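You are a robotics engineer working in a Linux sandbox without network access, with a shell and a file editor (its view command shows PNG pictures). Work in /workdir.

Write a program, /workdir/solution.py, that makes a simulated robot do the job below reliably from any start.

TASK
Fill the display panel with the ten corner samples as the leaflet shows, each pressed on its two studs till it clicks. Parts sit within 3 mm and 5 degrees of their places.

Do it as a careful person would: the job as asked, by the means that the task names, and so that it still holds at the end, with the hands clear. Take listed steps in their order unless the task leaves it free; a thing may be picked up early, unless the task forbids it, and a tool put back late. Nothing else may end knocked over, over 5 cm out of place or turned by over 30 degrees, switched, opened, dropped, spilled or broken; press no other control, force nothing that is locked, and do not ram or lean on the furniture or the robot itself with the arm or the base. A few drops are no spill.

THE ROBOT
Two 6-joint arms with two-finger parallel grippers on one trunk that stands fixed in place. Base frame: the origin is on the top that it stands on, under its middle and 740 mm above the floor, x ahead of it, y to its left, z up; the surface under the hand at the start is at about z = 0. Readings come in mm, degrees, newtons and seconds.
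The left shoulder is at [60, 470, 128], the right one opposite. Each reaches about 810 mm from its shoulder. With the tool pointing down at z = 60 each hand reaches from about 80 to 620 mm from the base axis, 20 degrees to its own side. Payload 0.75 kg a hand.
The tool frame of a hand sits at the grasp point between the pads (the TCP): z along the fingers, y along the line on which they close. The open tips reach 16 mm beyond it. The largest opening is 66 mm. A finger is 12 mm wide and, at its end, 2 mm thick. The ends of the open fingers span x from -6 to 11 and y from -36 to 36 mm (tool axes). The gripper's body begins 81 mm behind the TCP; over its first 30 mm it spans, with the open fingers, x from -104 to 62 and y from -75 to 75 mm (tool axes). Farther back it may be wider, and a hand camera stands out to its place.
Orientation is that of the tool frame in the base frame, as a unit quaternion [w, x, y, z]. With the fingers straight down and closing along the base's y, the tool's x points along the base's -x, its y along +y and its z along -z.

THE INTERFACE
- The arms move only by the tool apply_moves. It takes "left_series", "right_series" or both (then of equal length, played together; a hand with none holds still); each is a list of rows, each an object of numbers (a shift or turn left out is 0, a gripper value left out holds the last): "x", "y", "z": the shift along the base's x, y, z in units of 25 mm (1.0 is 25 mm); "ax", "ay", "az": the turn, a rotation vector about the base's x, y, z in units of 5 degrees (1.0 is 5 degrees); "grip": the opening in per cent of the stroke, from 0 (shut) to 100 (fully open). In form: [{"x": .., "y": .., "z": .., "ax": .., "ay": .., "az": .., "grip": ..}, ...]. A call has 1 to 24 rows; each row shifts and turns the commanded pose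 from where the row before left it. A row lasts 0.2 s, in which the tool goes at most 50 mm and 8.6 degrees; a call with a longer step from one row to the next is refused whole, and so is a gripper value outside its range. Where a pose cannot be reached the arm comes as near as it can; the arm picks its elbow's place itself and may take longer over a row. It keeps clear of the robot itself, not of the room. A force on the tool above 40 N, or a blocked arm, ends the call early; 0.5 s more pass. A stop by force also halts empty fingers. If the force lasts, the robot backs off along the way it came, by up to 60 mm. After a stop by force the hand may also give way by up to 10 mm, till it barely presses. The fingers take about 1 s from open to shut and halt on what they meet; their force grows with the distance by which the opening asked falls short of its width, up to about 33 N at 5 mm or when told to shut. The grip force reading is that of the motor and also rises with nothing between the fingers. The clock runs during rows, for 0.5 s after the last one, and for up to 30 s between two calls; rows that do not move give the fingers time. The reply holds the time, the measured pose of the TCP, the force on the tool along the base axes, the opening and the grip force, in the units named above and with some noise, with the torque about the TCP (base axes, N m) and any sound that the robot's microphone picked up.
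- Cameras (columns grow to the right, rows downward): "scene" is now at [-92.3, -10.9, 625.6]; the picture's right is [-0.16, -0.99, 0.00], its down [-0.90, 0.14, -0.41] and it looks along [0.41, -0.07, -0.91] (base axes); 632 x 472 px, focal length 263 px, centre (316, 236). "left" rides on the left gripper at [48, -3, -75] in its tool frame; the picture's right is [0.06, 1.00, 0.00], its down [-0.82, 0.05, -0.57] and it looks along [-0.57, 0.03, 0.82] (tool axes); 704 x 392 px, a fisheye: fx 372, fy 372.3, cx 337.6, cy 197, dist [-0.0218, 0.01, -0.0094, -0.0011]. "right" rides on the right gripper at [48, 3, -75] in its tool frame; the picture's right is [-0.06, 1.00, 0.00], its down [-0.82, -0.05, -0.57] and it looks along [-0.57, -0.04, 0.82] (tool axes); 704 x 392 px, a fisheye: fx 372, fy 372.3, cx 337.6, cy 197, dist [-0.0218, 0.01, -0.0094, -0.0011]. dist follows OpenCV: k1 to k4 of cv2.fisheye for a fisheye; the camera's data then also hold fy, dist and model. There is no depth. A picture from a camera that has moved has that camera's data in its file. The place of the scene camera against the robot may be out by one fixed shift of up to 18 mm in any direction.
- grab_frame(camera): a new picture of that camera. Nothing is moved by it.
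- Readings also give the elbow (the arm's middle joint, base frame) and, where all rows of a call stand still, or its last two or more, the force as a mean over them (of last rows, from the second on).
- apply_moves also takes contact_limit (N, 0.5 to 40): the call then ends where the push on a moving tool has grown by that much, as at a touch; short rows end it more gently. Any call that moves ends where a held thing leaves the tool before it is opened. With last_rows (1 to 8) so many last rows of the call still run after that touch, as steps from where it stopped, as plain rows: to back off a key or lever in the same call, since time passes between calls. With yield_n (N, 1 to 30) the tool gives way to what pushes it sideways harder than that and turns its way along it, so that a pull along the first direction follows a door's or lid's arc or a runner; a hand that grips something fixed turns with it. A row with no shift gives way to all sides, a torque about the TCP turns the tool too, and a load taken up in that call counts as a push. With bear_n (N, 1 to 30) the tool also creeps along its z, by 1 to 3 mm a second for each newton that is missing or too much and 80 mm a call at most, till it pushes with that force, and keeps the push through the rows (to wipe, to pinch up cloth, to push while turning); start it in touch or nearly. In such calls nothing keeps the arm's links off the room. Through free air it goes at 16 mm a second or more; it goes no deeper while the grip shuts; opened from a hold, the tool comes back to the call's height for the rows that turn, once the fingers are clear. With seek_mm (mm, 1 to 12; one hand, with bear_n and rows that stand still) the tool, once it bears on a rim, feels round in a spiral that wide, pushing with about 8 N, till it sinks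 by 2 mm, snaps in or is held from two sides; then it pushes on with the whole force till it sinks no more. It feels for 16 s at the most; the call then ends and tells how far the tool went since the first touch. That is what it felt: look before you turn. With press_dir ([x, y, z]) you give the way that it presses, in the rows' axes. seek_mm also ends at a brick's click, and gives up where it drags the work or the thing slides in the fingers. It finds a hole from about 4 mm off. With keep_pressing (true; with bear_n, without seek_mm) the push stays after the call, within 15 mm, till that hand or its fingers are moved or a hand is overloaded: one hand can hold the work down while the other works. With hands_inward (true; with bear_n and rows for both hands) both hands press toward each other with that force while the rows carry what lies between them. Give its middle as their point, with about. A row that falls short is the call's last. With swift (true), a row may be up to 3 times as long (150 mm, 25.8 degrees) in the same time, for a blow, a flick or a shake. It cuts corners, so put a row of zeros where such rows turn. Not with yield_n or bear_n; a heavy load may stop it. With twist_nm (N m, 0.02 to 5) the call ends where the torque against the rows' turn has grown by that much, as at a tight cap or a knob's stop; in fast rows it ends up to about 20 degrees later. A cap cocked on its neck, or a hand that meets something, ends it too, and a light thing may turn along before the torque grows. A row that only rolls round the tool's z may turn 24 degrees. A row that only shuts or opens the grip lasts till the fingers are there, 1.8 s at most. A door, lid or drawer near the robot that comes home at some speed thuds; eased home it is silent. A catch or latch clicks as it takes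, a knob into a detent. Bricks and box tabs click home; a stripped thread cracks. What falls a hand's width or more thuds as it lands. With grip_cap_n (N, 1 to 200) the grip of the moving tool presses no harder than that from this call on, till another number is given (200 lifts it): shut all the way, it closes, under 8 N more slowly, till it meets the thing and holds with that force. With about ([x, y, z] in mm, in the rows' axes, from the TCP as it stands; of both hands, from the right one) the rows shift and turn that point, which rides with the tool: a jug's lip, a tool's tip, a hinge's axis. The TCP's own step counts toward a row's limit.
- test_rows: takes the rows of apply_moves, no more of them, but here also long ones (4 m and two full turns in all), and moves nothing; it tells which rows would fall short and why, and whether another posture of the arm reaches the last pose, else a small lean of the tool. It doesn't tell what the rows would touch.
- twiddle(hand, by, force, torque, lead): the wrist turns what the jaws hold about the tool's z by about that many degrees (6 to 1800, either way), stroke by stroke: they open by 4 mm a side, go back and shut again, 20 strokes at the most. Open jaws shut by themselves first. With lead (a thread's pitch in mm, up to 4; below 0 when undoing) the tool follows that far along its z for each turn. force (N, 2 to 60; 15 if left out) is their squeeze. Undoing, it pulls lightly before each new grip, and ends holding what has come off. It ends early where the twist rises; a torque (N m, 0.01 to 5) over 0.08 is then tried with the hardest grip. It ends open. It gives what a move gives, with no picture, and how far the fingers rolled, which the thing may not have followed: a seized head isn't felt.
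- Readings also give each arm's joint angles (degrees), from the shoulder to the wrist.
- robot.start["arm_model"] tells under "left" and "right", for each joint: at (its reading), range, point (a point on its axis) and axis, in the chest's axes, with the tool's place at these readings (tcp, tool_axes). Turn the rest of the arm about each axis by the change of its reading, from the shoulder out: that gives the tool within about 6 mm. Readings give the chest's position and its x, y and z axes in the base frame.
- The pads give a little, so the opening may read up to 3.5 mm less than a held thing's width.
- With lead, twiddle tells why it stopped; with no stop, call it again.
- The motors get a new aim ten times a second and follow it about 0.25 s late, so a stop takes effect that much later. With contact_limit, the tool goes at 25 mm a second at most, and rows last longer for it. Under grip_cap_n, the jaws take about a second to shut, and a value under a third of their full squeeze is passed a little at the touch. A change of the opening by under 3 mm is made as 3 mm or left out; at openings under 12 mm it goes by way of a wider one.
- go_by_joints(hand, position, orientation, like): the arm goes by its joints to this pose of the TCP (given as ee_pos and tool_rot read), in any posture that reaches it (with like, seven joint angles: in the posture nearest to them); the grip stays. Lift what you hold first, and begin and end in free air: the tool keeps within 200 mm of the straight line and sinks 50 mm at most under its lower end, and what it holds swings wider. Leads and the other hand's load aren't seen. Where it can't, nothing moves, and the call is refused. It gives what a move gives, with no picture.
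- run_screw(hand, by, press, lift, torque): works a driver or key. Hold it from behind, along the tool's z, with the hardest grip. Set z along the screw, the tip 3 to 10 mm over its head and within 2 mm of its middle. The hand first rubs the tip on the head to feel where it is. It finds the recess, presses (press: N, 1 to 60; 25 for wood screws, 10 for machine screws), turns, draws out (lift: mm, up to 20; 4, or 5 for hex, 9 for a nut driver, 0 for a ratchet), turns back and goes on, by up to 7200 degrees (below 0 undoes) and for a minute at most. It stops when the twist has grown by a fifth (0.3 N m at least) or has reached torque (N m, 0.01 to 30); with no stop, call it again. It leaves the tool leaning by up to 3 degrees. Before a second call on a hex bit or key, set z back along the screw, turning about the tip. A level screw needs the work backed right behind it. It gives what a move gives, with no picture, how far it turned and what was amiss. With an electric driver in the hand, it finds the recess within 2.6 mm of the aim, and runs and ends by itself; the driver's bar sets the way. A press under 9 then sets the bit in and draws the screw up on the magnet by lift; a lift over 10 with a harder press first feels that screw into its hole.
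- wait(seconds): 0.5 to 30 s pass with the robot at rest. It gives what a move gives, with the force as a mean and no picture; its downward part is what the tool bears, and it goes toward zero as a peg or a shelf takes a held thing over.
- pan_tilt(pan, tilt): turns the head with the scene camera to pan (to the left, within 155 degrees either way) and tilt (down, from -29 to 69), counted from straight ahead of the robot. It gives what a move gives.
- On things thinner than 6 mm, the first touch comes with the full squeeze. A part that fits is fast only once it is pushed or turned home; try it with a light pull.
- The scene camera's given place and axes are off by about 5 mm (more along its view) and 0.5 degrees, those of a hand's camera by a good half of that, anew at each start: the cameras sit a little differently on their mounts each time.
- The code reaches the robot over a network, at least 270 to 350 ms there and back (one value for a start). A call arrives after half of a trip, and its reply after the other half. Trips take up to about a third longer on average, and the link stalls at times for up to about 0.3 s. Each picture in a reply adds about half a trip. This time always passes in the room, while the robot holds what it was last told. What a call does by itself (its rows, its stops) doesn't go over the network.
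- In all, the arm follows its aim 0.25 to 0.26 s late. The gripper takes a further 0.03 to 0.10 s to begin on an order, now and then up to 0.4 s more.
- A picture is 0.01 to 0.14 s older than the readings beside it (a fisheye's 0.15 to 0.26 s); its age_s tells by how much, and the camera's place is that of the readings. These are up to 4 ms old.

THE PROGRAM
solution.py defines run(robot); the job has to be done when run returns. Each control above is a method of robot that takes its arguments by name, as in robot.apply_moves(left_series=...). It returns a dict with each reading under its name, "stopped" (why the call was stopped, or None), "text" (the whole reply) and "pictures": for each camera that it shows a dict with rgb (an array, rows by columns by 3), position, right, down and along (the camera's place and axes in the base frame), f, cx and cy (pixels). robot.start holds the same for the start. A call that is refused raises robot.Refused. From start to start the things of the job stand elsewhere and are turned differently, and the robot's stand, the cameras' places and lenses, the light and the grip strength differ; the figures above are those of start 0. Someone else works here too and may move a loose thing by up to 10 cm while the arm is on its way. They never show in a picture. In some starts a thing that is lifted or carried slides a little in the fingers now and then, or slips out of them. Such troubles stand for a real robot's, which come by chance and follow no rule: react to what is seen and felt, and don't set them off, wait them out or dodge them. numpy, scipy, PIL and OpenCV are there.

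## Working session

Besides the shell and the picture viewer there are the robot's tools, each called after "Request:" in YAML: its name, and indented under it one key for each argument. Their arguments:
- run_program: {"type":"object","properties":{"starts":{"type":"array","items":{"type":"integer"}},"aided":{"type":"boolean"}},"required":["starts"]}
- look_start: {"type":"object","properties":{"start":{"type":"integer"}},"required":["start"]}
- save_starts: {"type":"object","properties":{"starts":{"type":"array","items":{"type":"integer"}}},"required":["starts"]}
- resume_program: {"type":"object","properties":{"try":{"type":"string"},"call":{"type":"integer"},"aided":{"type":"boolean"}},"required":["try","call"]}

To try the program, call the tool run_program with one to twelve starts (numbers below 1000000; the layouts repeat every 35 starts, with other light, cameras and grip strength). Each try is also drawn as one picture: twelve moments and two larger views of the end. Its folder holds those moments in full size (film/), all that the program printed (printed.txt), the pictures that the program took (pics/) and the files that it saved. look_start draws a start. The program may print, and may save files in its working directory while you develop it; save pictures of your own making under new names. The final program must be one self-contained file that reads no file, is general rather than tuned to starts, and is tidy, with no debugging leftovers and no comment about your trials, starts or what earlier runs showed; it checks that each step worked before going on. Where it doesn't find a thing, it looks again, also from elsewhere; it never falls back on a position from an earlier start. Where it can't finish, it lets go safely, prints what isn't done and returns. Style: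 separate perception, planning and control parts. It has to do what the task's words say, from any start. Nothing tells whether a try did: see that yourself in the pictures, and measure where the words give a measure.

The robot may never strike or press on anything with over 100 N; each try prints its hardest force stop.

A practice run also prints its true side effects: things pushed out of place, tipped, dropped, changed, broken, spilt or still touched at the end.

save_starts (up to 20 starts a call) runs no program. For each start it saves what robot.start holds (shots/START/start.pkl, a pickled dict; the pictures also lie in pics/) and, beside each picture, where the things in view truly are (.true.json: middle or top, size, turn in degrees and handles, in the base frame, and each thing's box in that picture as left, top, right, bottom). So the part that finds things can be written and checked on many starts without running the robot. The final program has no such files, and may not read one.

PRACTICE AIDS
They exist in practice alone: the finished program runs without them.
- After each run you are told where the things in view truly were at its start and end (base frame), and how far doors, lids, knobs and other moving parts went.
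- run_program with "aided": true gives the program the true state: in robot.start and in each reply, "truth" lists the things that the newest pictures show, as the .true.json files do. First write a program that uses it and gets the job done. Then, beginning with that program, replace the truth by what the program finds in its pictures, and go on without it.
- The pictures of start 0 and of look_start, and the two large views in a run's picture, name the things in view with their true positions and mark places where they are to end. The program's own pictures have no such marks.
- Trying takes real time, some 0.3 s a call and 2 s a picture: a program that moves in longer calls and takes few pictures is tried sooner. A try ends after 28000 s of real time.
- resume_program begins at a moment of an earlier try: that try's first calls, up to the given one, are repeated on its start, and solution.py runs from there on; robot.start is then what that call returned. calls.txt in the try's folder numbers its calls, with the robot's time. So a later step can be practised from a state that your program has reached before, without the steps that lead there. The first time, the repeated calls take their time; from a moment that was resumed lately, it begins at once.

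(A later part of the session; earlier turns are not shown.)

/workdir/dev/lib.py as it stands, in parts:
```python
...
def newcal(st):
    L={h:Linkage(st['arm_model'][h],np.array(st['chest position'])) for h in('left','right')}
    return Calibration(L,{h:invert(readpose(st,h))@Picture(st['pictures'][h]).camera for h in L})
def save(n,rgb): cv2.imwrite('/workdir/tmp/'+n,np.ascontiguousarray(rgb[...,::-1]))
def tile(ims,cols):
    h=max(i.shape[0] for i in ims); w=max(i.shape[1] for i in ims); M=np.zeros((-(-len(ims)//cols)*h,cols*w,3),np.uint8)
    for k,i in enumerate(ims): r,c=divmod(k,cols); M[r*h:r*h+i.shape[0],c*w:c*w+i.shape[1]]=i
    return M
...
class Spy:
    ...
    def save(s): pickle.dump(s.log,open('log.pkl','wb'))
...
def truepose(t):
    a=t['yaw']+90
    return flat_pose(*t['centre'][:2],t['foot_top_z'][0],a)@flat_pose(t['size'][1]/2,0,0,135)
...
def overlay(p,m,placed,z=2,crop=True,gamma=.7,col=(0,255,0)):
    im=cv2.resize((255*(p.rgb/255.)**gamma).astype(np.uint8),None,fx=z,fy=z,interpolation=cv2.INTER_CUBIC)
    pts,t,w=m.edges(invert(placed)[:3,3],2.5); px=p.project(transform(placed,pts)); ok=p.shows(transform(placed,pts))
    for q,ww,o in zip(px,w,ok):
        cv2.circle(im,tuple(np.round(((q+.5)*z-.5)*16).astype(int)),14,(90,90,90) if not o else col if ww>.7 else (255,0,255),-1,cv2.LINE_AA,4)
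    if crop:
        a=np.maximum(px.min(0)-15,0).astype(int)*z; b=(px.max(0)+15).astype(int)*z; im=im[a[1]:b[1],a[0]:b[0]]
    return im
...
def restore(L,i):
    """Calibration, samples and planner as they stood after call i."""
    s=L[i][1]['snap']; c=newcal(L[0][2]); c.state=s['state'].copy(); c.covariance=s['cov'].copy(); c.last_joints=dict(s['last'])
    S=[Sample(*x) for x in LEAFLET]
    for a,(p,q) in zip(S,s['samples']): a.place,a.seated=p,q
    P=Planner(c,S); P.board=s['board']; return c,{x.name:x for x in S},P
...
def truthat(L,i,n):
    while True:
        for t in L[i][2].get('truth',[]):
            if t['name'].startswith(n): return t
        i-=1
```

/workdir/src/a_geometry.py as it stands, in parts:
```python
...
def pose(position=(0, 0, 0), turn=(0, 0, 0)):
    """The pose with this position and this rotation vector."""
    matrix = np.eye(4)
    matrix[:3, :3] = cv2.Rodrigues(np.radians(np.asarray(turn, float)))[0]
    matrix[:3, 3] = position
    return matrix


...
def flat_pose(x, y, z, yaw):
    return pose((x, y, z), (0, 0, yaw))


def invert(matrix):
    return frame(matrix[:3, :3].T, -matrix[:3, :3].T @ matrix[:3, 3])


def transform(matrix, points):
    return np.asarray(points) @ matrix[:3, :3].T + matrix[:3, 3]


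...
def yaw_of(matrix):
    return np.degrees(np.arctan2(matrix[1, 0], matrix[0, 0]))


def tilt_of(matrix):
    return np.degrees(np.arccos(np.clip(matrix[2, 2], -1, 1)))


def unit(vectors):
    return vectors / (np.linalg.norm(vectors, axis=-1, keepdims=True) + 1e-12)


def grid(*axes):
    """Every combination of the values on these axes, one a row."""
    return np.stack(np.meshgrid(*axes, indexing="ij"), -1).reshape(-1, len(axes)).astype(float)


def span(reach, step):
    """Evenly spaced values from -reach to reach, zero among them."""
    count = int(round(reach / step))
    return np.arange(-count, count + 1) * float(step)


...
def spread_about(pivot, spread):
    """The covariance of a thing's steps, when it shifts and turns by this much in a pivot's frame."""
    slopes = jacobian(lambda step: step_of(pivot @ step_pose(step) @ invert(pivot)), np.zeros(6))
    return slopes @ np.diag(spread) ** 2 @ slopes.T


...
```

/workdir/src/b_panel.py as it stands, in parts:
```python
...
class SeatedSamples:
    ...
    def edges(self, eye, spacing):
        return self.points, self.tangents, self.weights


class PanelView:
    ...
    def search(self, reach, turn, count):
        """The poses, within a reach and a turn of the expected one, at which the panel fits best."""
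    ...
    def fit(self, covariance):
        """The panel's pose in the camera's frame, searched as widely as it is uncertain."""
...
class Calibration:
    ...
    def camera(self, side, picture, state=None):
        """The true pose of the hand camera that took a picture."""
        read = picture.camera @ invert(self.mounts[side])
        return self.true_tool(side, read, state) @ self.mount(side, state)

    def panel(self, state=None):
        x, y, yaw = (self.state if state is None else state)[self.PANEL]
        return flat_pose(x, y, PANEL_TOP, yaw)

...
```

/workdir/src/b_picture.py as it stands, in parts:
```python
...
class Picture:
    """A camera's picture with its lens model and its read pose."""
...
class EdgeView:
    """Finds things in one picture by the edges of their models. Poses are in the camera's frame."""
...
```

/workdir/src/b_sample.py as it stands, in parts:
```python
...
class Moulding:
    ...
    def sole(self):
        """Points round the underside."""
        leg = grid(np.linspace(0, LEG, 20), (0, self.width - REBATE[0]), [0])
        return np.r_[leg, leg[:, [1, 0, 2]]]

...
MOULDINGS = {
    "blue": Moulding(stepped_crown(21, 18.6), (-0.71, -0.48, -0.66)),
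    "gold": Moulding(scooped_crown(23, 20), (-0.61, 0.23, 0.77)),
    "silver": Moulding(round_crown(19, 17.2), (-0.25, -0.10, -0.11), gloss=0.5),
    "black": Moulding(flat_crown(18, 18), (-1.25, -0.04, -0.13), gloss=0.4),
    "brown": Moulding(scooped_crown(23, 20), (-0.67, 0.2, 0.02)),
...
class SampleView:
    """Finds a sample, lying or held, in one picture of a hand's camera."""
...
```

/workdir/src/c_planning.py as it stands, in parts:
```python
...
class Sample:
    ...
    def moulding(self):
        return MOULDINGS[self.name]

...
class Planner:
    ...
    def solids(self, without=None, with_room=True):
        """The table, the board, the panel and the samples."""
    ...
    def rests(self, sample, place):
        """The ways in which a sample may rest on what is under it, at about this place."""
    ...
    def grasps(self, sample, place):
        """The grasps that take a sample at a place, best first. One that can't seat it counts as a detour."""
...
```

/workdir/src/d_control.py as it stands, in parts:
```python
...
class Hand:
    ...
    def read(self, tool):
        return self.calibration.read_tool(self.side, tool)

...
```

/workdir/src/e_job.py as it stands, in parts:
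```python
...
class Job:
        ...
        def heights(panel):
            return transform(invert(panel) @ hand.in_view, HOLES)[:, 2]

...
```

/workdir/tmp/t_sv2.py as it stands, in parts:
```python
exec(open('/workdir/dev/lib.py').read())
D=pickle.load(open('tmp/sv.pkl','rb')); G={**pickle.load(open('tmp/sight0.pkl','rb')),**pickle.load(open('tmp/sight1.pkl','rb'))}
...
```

```bash
cd /workdir; cat > tmp/mkly.py <<'E'
# collect hand pictures of lying samples with their state and truth
exec(open('/workdir/dev/lib.py').read())
f=sys.argv[1]; out=pickle.load(open(f,'rb')) if os.path.exists(f) else {}
for pat in sys.argv[2:]:
  for d in sorted(glob.glob(f'runs/{pat}_start*')):
    try: L=pickle.load(open(d+'/log.pkl','rb'))
    except Exception: continue
    for i,(n,k,r) in enumerate(L):
        if k.get('kind')=='lying':
            t=truthat(L,i,k['name']); g=transform(k['guess'],(24,24,9)); dist=np.hypot(*(g-t['centre'])[:2])
            odd=(t['tilt']>15 or t['centre'][2]>21) and not(abs(t['yaw']+90)<3 and t['tilt']<2 and t['centre'][2]<37)
            if odd and dist<60:
                k=dict(k,clear=np.packbits(k['clear'])); out[f'{d[5:]}:{i}']=([('start',{},{a:b for a,b in L[0][2].items() if a!='pictures'}|{'pictures':{h:dict(p,rgb=p['rgb'][:8,:8]) for h,p in L[0][2]['pictures'].items()}}),(n,k,r)],t)
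pickle.dump(out,open(f,'wb')); print(len(out),list(out))
E
rm -f tmp/tum.pkl; timeout 500 python tmp/mkly.py tmp/tum.pkl 027
cat > tmp/t_tum.py <<'E'
exec(open('/workdir/dev/lib.py').read())
D=pickle.load(open('tmp/tum.pkl','rb')); ims=[]
def tumbled(v,camera,guess):
    back,m=invert(camera),v.moulding
    coarse=EdgeView(v.picture,spacing=2.5,shrink=3,blur=4.5)
    level=flat_pose(*transform(guess,m.middle),yaw_of(guess))
    tilts=[t for t in grid(span(24,12),span(24,12),[0]) if np.hypot(*t[:2])<28]
    poses=[back@level@pose(turn=(0,0,yaw))@pose(turn=t)@pose(-m.middle) for t in tilts for yaw in span(18,6)]
    shifts=grid(span(27,3),span(27,3),np.arange(15,58,7)-level[2,3])@back[:3,:3].T
    S=coarse.search(m,poses,shifts,12); cov=spread_about(pose(m.middle),(5,5,5,8,8,5)); out=[]
    for s,p in S:
        f=v.edges.fit(m,p,cov,(9,6,4,2.5,2)); f=v.edges.fit(m,f.placed,cov,(4,2.5,2)); out.append((s,f))
    return out
for key in [k for k in D if not sys.argv[1:] or k.split('start')[1] in sys.argv[1:]]:
    L,t=D[key]; n,k,r=L[1]; side=list(r['pictures'])[0]; p=Picture(r['pictures'][side]); p.clear=np.unpackbits(k['clear'])[:p.clear.size].reshape(p.clear.shape).astype(np.float32)
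    m=MOULDINGS[k['name']]; v=SampleView(p,m); t0=time.time(); out=tumbled(v,k['camera'],k['guess'])
    j=int(np.argmax([f.support*min(f.count,70) for s,f in out])); f=out[j][1]; q=k['camera']@f.placed; c,S,P=restore(L,1)
    err=transform(flat_pose(357,-65 if 'start15' in key else -15,25,0)@invert(c.panel())@q,(24.2,24.2,m.height/2))-t['centre']
    print(key,k['name'],f'{time.time()-t0:.1f}s',j,np.round([s for s,f in out[:3]],2),np.round([f.support for s,f in out],2),f.count,err.round(0),round(tilt_of(q)),t['tilt'])
    ims.append(overlay(p,m,f.placed,1))
save('a.png',tile(ims,5))
E
OMP_NUM_THREADS=1 timeout 570 python tmp/t_tum.py
```

```text
44 ['027_start15:43', '027_start15:46', '027_start15:87', '027_start15:89', '027_start15:94', '027_start15:96', '027_start15:101', '027_start15:103', '027_start15:108', '027_start15:110', '027_start15:115', '027_start15:117', '027_start15:122', '027_start15:124', '027_start15:129', '027_start15:131', '027_start15:136', '027_start15:138', '027_start15:143', '027_start15:145', '027_start3:42', '027_start3:44', '027_start3:79', '027_start3:81', '027_start31:43', '027_start31:45', '027_start31:50', '027_start31:52', '027_start31:57', '027_start31:59', '027_start31:69', '027_start31:71', '027_start31:81', '027_start31:83', '027_start31:88', '027_start31:90', '027_start31:95', '027_start31:97', '027_start31:102', '027_start31:104', '027_start31:109', '027_start31:111', '027_start8:103', '027_start8:105']
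027_start15:43 blue 3.4s 0 [0.2 0.2 0.2] [0.93 0.48 0.92 0.61 0.52 0.61 0.75 0.45 0.56 0.75 0.51 0.54] 260 [-1. -1. -1.] 17 17
027_start15:46 blue 3.5s 0 [0.23 0.22 0.2 ] [0.95 0.7  0.67 0.62 0.66 0.56 0.89 0.75 0.77 0.56 0.73 0.65] 241 [-1. -1. -1.] 17 17
027_start15:87 gold 3.3s 0 [0.31 0.29 0.27] [0.94 0.52 0.63 0.42 0.53 0.48 0.46 0.56 0.47 0.49 0.49 0.54] 308 [ 1. -4.  1.] 4 3
027_start15:89 gold 3.2s 0 [0.32 0.3  0.29] [0.72 0.59 0.57 0.66 0.52 0.58 0.5  0.48 0.51 0.55 0.57 0.46] 224 [ 2. -8. -3.] 2 3
027_start15:94 gold 3.3s 0 [0.3  0.28 0.28] [0.95 0.52 0.54 0.52 0.55 0.52 0.64 0.53 0.44 0.46 0.49 0.47] 319 [ 1. -4.  1.] 4 3
027_start15:96 gold 3.1s 0 [0.32 0.3  0.29] [0.74 0.53 0.5  0.64 0.52 0.52 0.58 0.53 0.52 0.7  0.48 0.56] 238 [ 2. -8. -3.] 2 3
027_start15:101 gold 3.4s 0 [0.31 0.28 0.28] [0.94 0.56 0.51 0.48 0.59 0.46 0.53 0.45 0.44 0.46 0.56 0.47] 312 [ 1. -4.  1.] 4 3
027_start15:103 gold 3.2s 0 [0.33 0.3  0.29] [0.72 0.55 0.51 0.56 0.6  0.65 0.52 0.54 0.58 0.44 0.52 0.48] 229 [ 2. -9. -4.] 3 3
027_start15:108 gold 3.3s 0 [0.32 0.29 0.29] [0.96 0.59 0.5  0.51 0.56 0.43 0.47 0.68 0.47 0.49 0.53 0.49] 327 [ 1. -4.  1.] 4 3
027_start15:110 gold 3.2s 0 [0.32 0.3  0.29] [0.71 0.51 0.61 0.59 0.49 0.6  0.48 0.45 0.48 0.49 0.51 0.7 ] 227 [ 2. -9. -4.] 2 3
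027_start15:115 gold 3.3s 0 [0.31 0.29 0.28] [0.97 0.52 0.55 0.51 0.49 0.54 0.47 0.54 0.56 0.46 0.48 0.47] 327 [ 1. -4.  1.] 4 3
027_start15:117 gold 3.2s 0 [0.32 0.3  0.3 ] [0.69 0.51 0.58 0.51 0.51 0.57 0.5  0.5  0.62 0.56 0.52 0.5 ] 221 [ 2. -9. -4.] 2 3
027_start15:122 gold 3.3s 0 [0.32 0.28 0.28] [0.94 0.54 0.56 0.53 0.58 0.41 0.51 0.42 0.57 0.43 0.48 0.47] 317 [ 1. -4.  1.] 4 3
027_start15:124 gold 3.1s 0 [0.32 0.3  0.29] [0.68 0.57 0.48 0.65 0.51 0.55 0.42 0.58 0.51 0.54 0.52 0.45] 216 [ 2. -9. -4.] 2 3
027_start15:129 gold 3.1s 0 [0.3  0.28 0.27] [0.95 0.55 0.51 0.54 0.5  0.59 0.48 0.46 0.44 0.45 0.42 0.51] 316 [ 1. -4.  1.] 4 3
027_start15:131 gold 3.0s 0 [0.32 0.3  0.29] [0.7  0.57 0.53 0.56 0.55 0.6  0.5  0.55 0.54 0.5  0.49 0.52] 223 [ 2. -9. -4.] 2 3
027_start15:136 gold 3.2s 0 [0.3  0.27 0.27] [0.95 0.53 0.56 0.53 0.6  0.54 0.47 0.5  0.53 0.42 0.49 0.55] 313 [ 1. -4.  1.] 4 3
027_start15:138 gold 3.0s 0 [0.32 0.3  0.29] [0.71 0.57 0.57 0.51 0.61 0.62 0.49 0.53 0.5  0.53 0.51 0.44] 223 [ 2. -8. -3.] 2 3
027_start15:143 gold 3.1s 0 [0.31 0.29 0.29] [0.95 0.48 0.55 0.56 0.54 0.47 0.61 0.46 0.44 0.43 0.46 0.46] 321 [ 1. -4.  1.] 4 3
027_start15:145 gold 3.1s 0 [0.32 0.3  0.29] [0.73 0.6  0.46 0.63 0.57 0.55 0.48 0.55 0.6  0.45 0.53 0.51] 233 [ 2. -9. -4.] 2 3
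027_start3:42 blue 3.7s 0 [0.29 0.29 0.28] [0.87 0.84 0.84 0.6  0.82 0.84 0.81 0.61 0.57 0.85 0.4  0.44] 220 [-0.  0. -4.] 21 18
027_start3:44 blue 4.0s 0 [0.3  0.28 0.27] [0.75 0.56 0.74 0.64 0.5  0.66 0.51 0.5  0.58 0.49 0.5  0.6 ] 188 [ 0. -0. -3.] 18 18
027_start3:79 gold 3.1s 6 [0.38 0.37 0.37] [0.48 0.43 0.52 0.51 0.54 0.48 0.67 0.46 0.54 0.59 0.57 0.52] 153 [ 2. -3. -7.] 19 2
027_start3:81 gold 3.0s 10 [0.33 0.33 0.33] [0.62 0.59 0.54 0.64 0.56 0.71 0.63 0.86 0.42 0.57 0.96 0.57] 170 [ 1.  0. -1.] 3 2
027_start31:43 blue 3.7s 5 [0.27 0.27 0.27] [0.54 0.54 0.54 0.58 0.51 0.9  0.47 0.49 0.68 0.5  0.44 0.61] 310 [ 0. -0. -1.] 2 2
027_start31:45 blue 3.5s 6 [0.29 0.29 0.29] [0.63 0.5  0.55 0.6  0.54 0.51 0.85 0.44 0.47 0.63 0.61 0.54] 298 [ 0. -0. -1.] 2 2
027_start31:50 blue 3.6s 1 [0.27 0.26 0.26] [0.44 0.64 0.38 0.49 0.54 0.52 0.47 0.45 0.54 0.57 0.62 0.45] 166 [-9. -2. -5.] 13 2
027_start31:52 blue 3.5s 6 [0.29 0.29 0.29] [0.61 0.56 0.6  0.5  0.54 0.5  0.87 0.57 0.4  0.45 0.53 0.48] 283 [ 0. -1. -1.] 2 2
027_start31:57 blue 3.8s 11 [0.27 0.26 0.26] [0.48 0.49 0.44 0.56 0.53 0.48 0.51 0.57 0.43 0.43 0.63 0.89] 291 [ 0. -1. -1.] 2 2
027_start31:59 blue 3.7s 7 [0.2  0.19 0.19] [0.62 0.48 0.58 0.53 0.51 0.68 0.55 0.75 0.5  0.57 0.59 0.41] 132 [ -9.   6. -14.] 11 2
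027_start31:69 blue 3.8s 9 [0.27 0.26 0.26] [0.65 0.52 0.51 0.54 0.55 0.41 0.56 0.58 0.55 0.67 0.64 0.48] 227 [-1.  0. -2.] 3 2
027_start31:71 blue 3.6s 2 [0.21 0.2  0.19] [0.66 0.59 0.74 0.47 0.59 0.62 0.67 0.45 0.41 0.55 0.42 0.44] 137 [-12.   6. -12.] 13 2
027_start31:81 blue 3.4s 0 [0.28 0.28 0.26] [0.61 0.46 0.49 0.51 0.48 0.58 0.43 0.44 0.48 0.44 0.48 0.54] 183 [-5. -3. -5.] 7 2
027_start31:83 blue 3.3s 11 [0.29 0.29 0.28] [0.6  0.61 0.47 0.55 0.57 0.56 0.48 0.63 0.45 0.44 0.58 0.67] 220 [-5.  4. -3.] 5 2
027_start31:88 blue 3.4s 4 [0.28 0.27 0.27] [0.52 0.44 0.46 0.53 0.57 0.42 0.57 0.53 0.49 0.56 0.44 0.48] 164 [-9. -3. -4.] 14 2
027_start31:90 blue 3.4s 7 [0.29 0.28 0.28] [0.59 0.51 0.4  0.54 0.57 0.48 0.62 0.63 0.45 0.45 0.51 0.58] 227 [  2.  11. -12.] 16 2
027_start31:95 blue 3.5s 8 [0.27 0.26 0.26] [0.51 0.57 0.51 0.51 0.6  0.48 0.52 0.54 0.63 0.42 0.45 0.44] 214 [-1.  1. -2.] 3 2
027_start31:97 blue 3.5s 4 [0.29 0.28 0.28] [0.69 0.56 0.51 0.46 0.83 0.52 0.5  0.48 0.41 0.54 0.52 0.54] 297 [-0.  0. -1.] 2 2
027_start31:102 blue 3.5s 7 [0.28 0.27 0.26] [0.49 0.48 0.55 0.58 0.43 0.5  0.56 0.65 0.56 0.43 0.53 0.51] 219 [-1.  1. -2.] 3 2
027_start31:104 blue 3.5s 5 [0.29 0.29 0.29] [0.65 0.57 0.44 0.6  0.55 0.88 0.56 0.51 0.46 0.46 0.47 0.59] 315 [-0.  0. -1.] 2 2
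027_start31:109 blue 3.5s 10 [0.27 0.27 0.26] [0.46 0.55 0.48 0.52 0.47 0.51 0.57 0.6  0.58 0.43 0.63 0.45] 209 [-1.  1. -2.] 3 2
027_start31:111 blue 3.5s 0 [0.29 0.29 0.28] [0.87 0.46 0.54 0.62 0.4  0.55 0.51 0.62 0.47 0.68 0.48 0.54] 298 [-0.  0. -2.] 2 2
027_start8:103 silver 1.7s 2 [0.25 0.25 0.25] [0.74 0.64 0.83 0.72 0.45 0.55 0.5  0.64 0.61 0.51 0.66 0.51] 116 [ -7.   5. -15.] 26 27
027_start8:105 silver 1.7s 4 [0.31 0.29 0.28] [0.55 0.79 0.61 0.61 0.8  0.58 0.76 0.77 0.68 0.52 0.52 0.63] 111 [ -9.   6. -19.] 26 27
```

View /workdir/tmp/a.png

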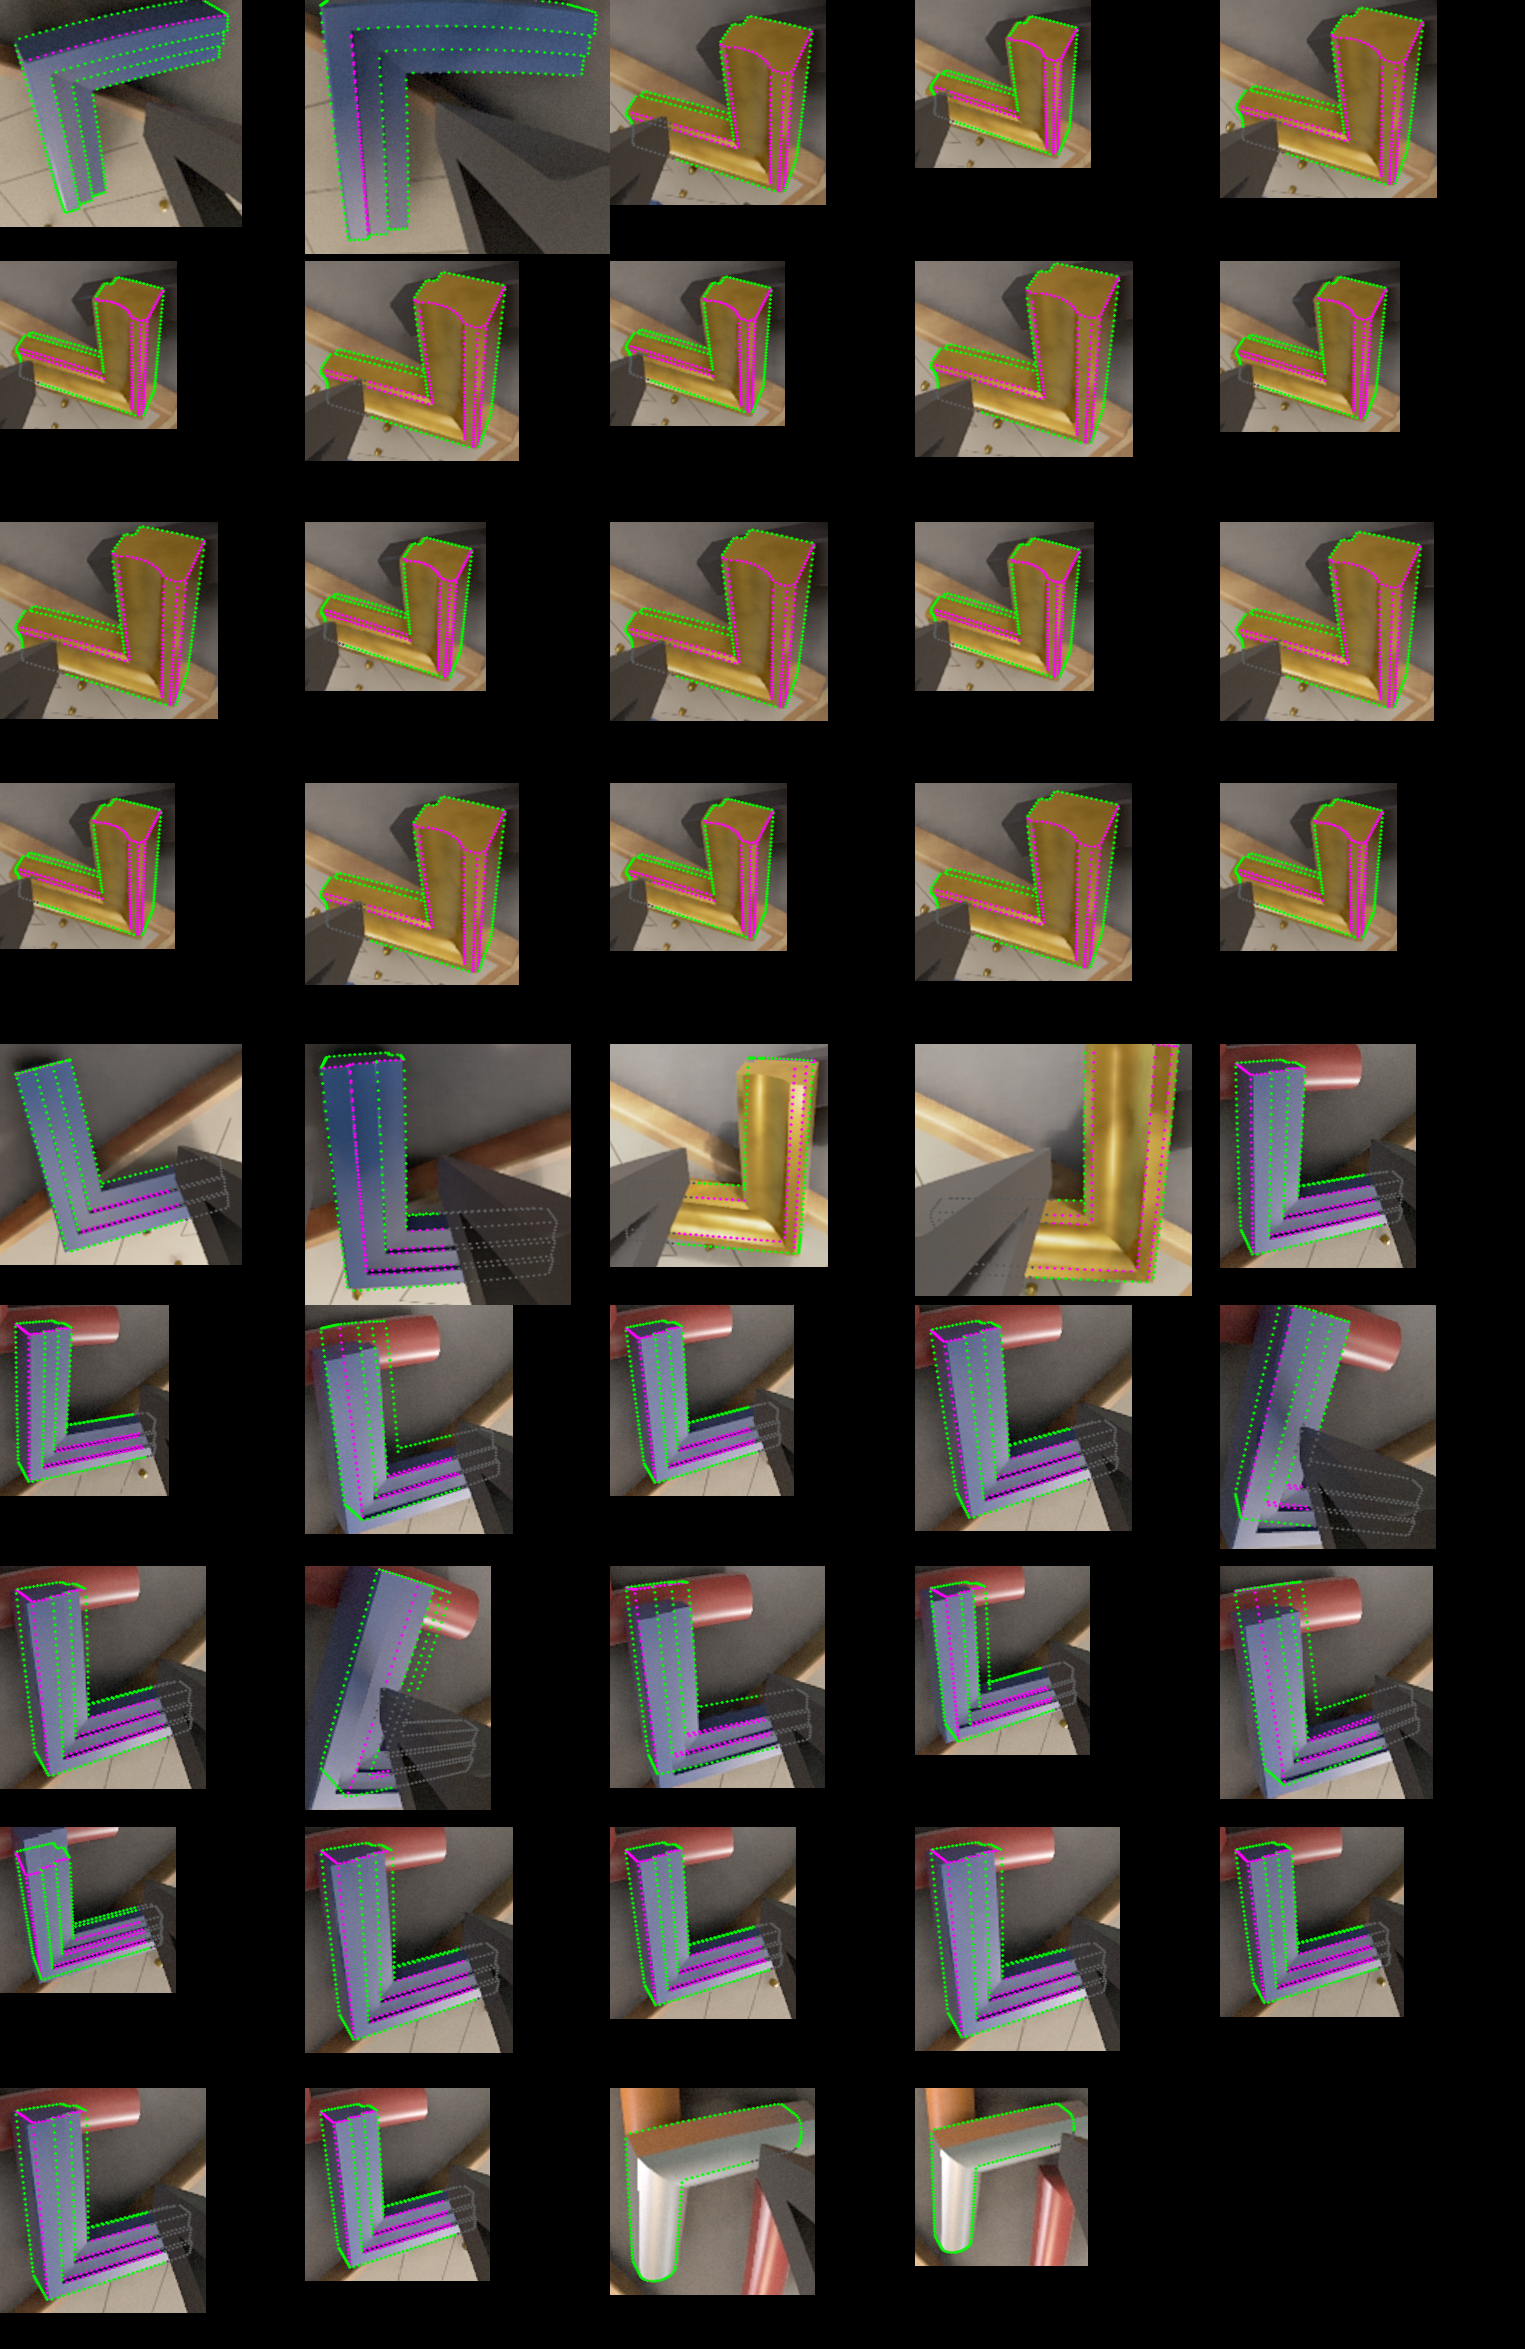

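```bash
cd /workdir; cat > tmp/t_tum.py <<'E'
exec(open('/workdir/dev/lib.py').read())
D=pickle.load(open('tmp/tum.pkl','rb')); ims=[]
def tumbled(v,camera,guess,plausible):
    back,m=invert(camera),v.moulding; cov=spread_about(pose(m.middle),(5,5,5,8,8,5)); fits=[]; log=[]
    place=flat_pose(*transform(guess,m.middle)[:2],36,yaw_of(guess))@pose(-m.middle)
    for view,step,reach,tilt,turn,count in STAGES(v):
        turns=[t for t in grid(span(tilt,4*step),span(tilt,4*step),span(turn,2*step)) if np.hypot(*t[:2])<1.2*tilt]
        poses=[back@place@pose(m.middle)@pose(turn=(0,0,t[2]))@pose(turn=(*t[:2],0))@pose(-m.middle) for t in turns]
        ray=unit(transform(place,m.middle)-camera[:3,3]); ray/=abs(ray[2])
        g=grid(span(reach[0],step),span(reach[0],step),span(reach[1],2.3*step))
        shifts=(g*(1,1,0)+g[:,2:]*ray)@back[:3,:3].T
        for s,p in view.search(m,poses,shifts,count):
            f=v.edges.fit(m,p,cov,(8,5,3,2.5,2) if step>2 else (5,3,2.5,2))
            if plausible(camera@f.placed): fits.append(f)
        f=max(fits,key=lambda f:f.support*min(f.count,70)); place=camera@f.placed; log.append(f.support)
    return f,log
def STAGES(v): return [(EdgeView(v.picture,spacing=2.5,shrink=3,blur=4.5),3,(33,21),24,18,14),(v.edges,1.25,(7.5,9),15,7.5,8),(v.edges,1,(5,7),8,4,6)]
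keys=[k for k in D if not k.startswith('027_start15:1')]
for key in keys[int(sys.argv[1])::2]:
    L,t=D[key]; n,k,r=L[1]; side=list(r['pictures'])[0]; p=Picture(r['pictures'][side]); p.clear=np.unpackbits(k['clear'])[:p.clear.size].reshape(p.clear.shape).astype(np.float32)
    m=MOULDINGS[k['name']]; v=SampleView(p,m); t0=time.time(); c,S,P=restore(L,1)
    for x in S.values():
        if not x.seated: x.place=None
    G=P.solids(with_room=False)
    def plausible(q):
        s=transform(q,m.sole()); return (s[:,2]-G.heights(s)>-6).mean()>.9
    f,log=tumbled(v,k['camera'],k['guess'],plausible); q=k['camera']@f.placed
    err=transform(flat_pose(357,-65 if 'start15' in key else -15,25,0)@invert(c.panel())@q,(24.2,24.2,m.height/2))-t['centre']
    print(key,k['name'],f'{time.time()-t0:.1f}s',np.round(log,2),f.count,err.round(0),round(tilt_of(q)),t['tilt'],v.__setattr__('fit',f) or '')
    if k['name']=='silver': save(f'b{sys.argv[1]}.png',overlay(p,m,f.placed,3))
E
for p in 0 1; do OMP_NUM_THREADS=1 timeout 570 python tmp/t_tum.py $p > tmp/tf$p.txt 2>&1 & done; wait; cat tmp/tf0.txt tmp/tf1.txt
```

```text
027_start15:43 blue 8.1s [0.93 0.93 0.93] 260 [-1. -1. -1.] 17 17 
027_start15:87 gold 8.2s [0.94 0.95 0.95] 310 [ 1. -4.  1.] 4 3 
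027_start15:94 gold 8.9s [0.95 0.95 0.95] 320 [ 1. -3.  1.] 4 3 
027_start3:42 blue 9.6s [0.87 0.88 0.88] 223 [-0.  0. -4.] 21 18 
027_start3:79 gold 7.9s [0.74 0.87 0.94] 249 [ 2.  0. -1.] 2 2 
027_start31:43 blue 9.9s [0.88 0.9  0.9 ] 310 [ 0. -0. -1.] 2 2 
027_start31:50 blue 10.6s [0.88 0.89 0.9 ] 300 [ 0. -1. -1.] 2 2 
027_start31:57 blue 10.0s [0.69 0.89 0.9 ] 294 [ 0. -1. -1.] 2 2 
027_start31:69 blue 10.6s [0.67 0.89 0.89] 299 [-0. -1. -1.] 2 2 
027_start31:81 blue 10.9s [0.59 0.88 0.88] 291 [-0.  0. -1.] 2 2 
027_start31:88 blue 9.9s [0.6  0.92 0.92] 305 [-0.  0. -1.] 2 2 
027_start31:95 blue 9.3s [0.8  0.91 0.91] 308 [-0.  0. -1.] 2 2 
027_start31:102 blue 9.2s [0.85 0.9  0.9 ] 302 [-0.  0. -1.] 2 2 
027_start31:109 blue 10.0s [0.77 0.9  0.9 ] 294 [-0.  0. -1.] 2 2 
027_start8:103 silver 4.5s [0.67 0.98 0.98] 135 [-2. -0.  1.] 28 27 
027_start15:46 blue 8.3s [0.95 0.95 0.95] 243 [-1. -1. -1.] 17 17 
027_start15:89 gold 7.8s [0.5  0.96 0.96] 292 [ 1. -4.  1.] 4 3 
027_start15:96 gold 8.1s [0.95 0.95 0.96] 301 [ 2. -4.  1.] 4 3 
027_start3:44 blue 10.1s [0.84 0.84 0.84] 231 [-0. -0. -3.] 17 18 
027_start3:81 gold 7.5s [0.87 0.96 0.96] 165 [ 1.  1. -0.] 2 2 
027_start31:45 blue 9.5s [0.76 0.95 0.95] 334 [ 0. -0. -2.] 2 2 
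027_start31:52 blue 10.5s [0.6  0.89 0.89] 293 [ 0. -0. -2.] 2 2 
027_start31:59 blue 10.2s [0.59 0.71 0.71] 115 [ 1. -1. -2.] 17 2 
027_start31:71 blue 10.1s [0.67 0.79 0.79] 149 [-0. -1. -1.] 2 2 
Traceback (most recent call last):
  File "/workdir/tmp/t_tum.py", line 27, in <module>
    f,log=tumbled(v,k['camera'],k['guess'],plausible); q=k['camera']@f.placed
          ~~~~~~~^^^^^^^^^^^^^^^^^^^^^^^^^^^^^^^^^^^^
  File "/workdir/tmp/t_tum.py", line 15, in tumbled
    f=max(fits,key=lambda f:f.support*min(f.count,70)); place=camera@f.placed; log.append(f.support)
ValueError: max() iterable argument is empty
```

```bash
cd /workdir; cat > tmp/t_gr.py <<'E'
exec(open('/workdir/dev/lib.py').read())
D=pickle.load(open('tmp/sv.pkl','rb')); rng=np.random.default_rng(int(sys.argv[1])); keys=[k for k in D if k.endswith(':22')]; res=[]
t0=time.time()
while len(res)<int(sys.argv[2]):
    key=keys[rng.integers(len(keys))]; L,T=D[key]
    if len(T)<10: continue
    c,S,P=restore(L,1); n=rng.integers(10); order=list(S.values())
    for i,s in enumerate(order):
        s.seated=i<n; s.place=None
    for s in order[n:]: s.place=P.rests(s,truepose(T[s.name]))[0]
    s=order[n]; a=transform(s.place,s.moulding.middle); b=transform(c.panel()@s.seat,s.moulding.middle); u=rng.uniform(.1,1)
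    q=a+u*(b-a)+rng.normal(0,10,3); yaw=135+rng.normal(0,25)+(1-u)*rng.uniform(-120,120)
    s.place=P.rests(s,flat_pose(*q[:2],0,yaw)@pose(-s.moulding.middle))[0]
    if tilt_of(s.place)>38: continue
    G=P.grasps(s,s.place); res.append((len(G),G[0].cost if G else np.inf,tilt_of(s.place)))
    if not G or G[0].cost>30: print(key,s.name,transform(s.place,s.moulding.middle).round(),round(yaw),round(tilt_of(s.place)),len(G),G and round(G[0].cost))
r=np.array(res); print('none',(r[:,0]==0).mean(),'few',(r[:,0]<3).mean(),'detour',(r[:,1]>30).mean(),'tilted>15',(r[:,2]>15).mean(),'t',(time.time()-t0)/len(r))
E
for p in 0 1; do OMP_NUM_THREADS=1 timeout 570 python tmp/t_gr.py $p 150 > tmp/tf$p.txt 2>&1 & done; wait; grep -h " 0 \[\]" tmp/tf0.txt tmp/tf1.txt | head -30; tail -qn1 tmp/tf0.txt tmp/tf1.txt
```

```text
024_start21:22 silver [ 385. -236.   18.] 149 0 0 []
none 0.0 few 0.0 detour 0.006666666666666667 tilted>15 0.4 t 0.351266975402832
none 0.006666666666666667 few 0.006666666666666667 detour 0.006666666666666667 tilted>15 0.42 t 0.35347862720489504
```

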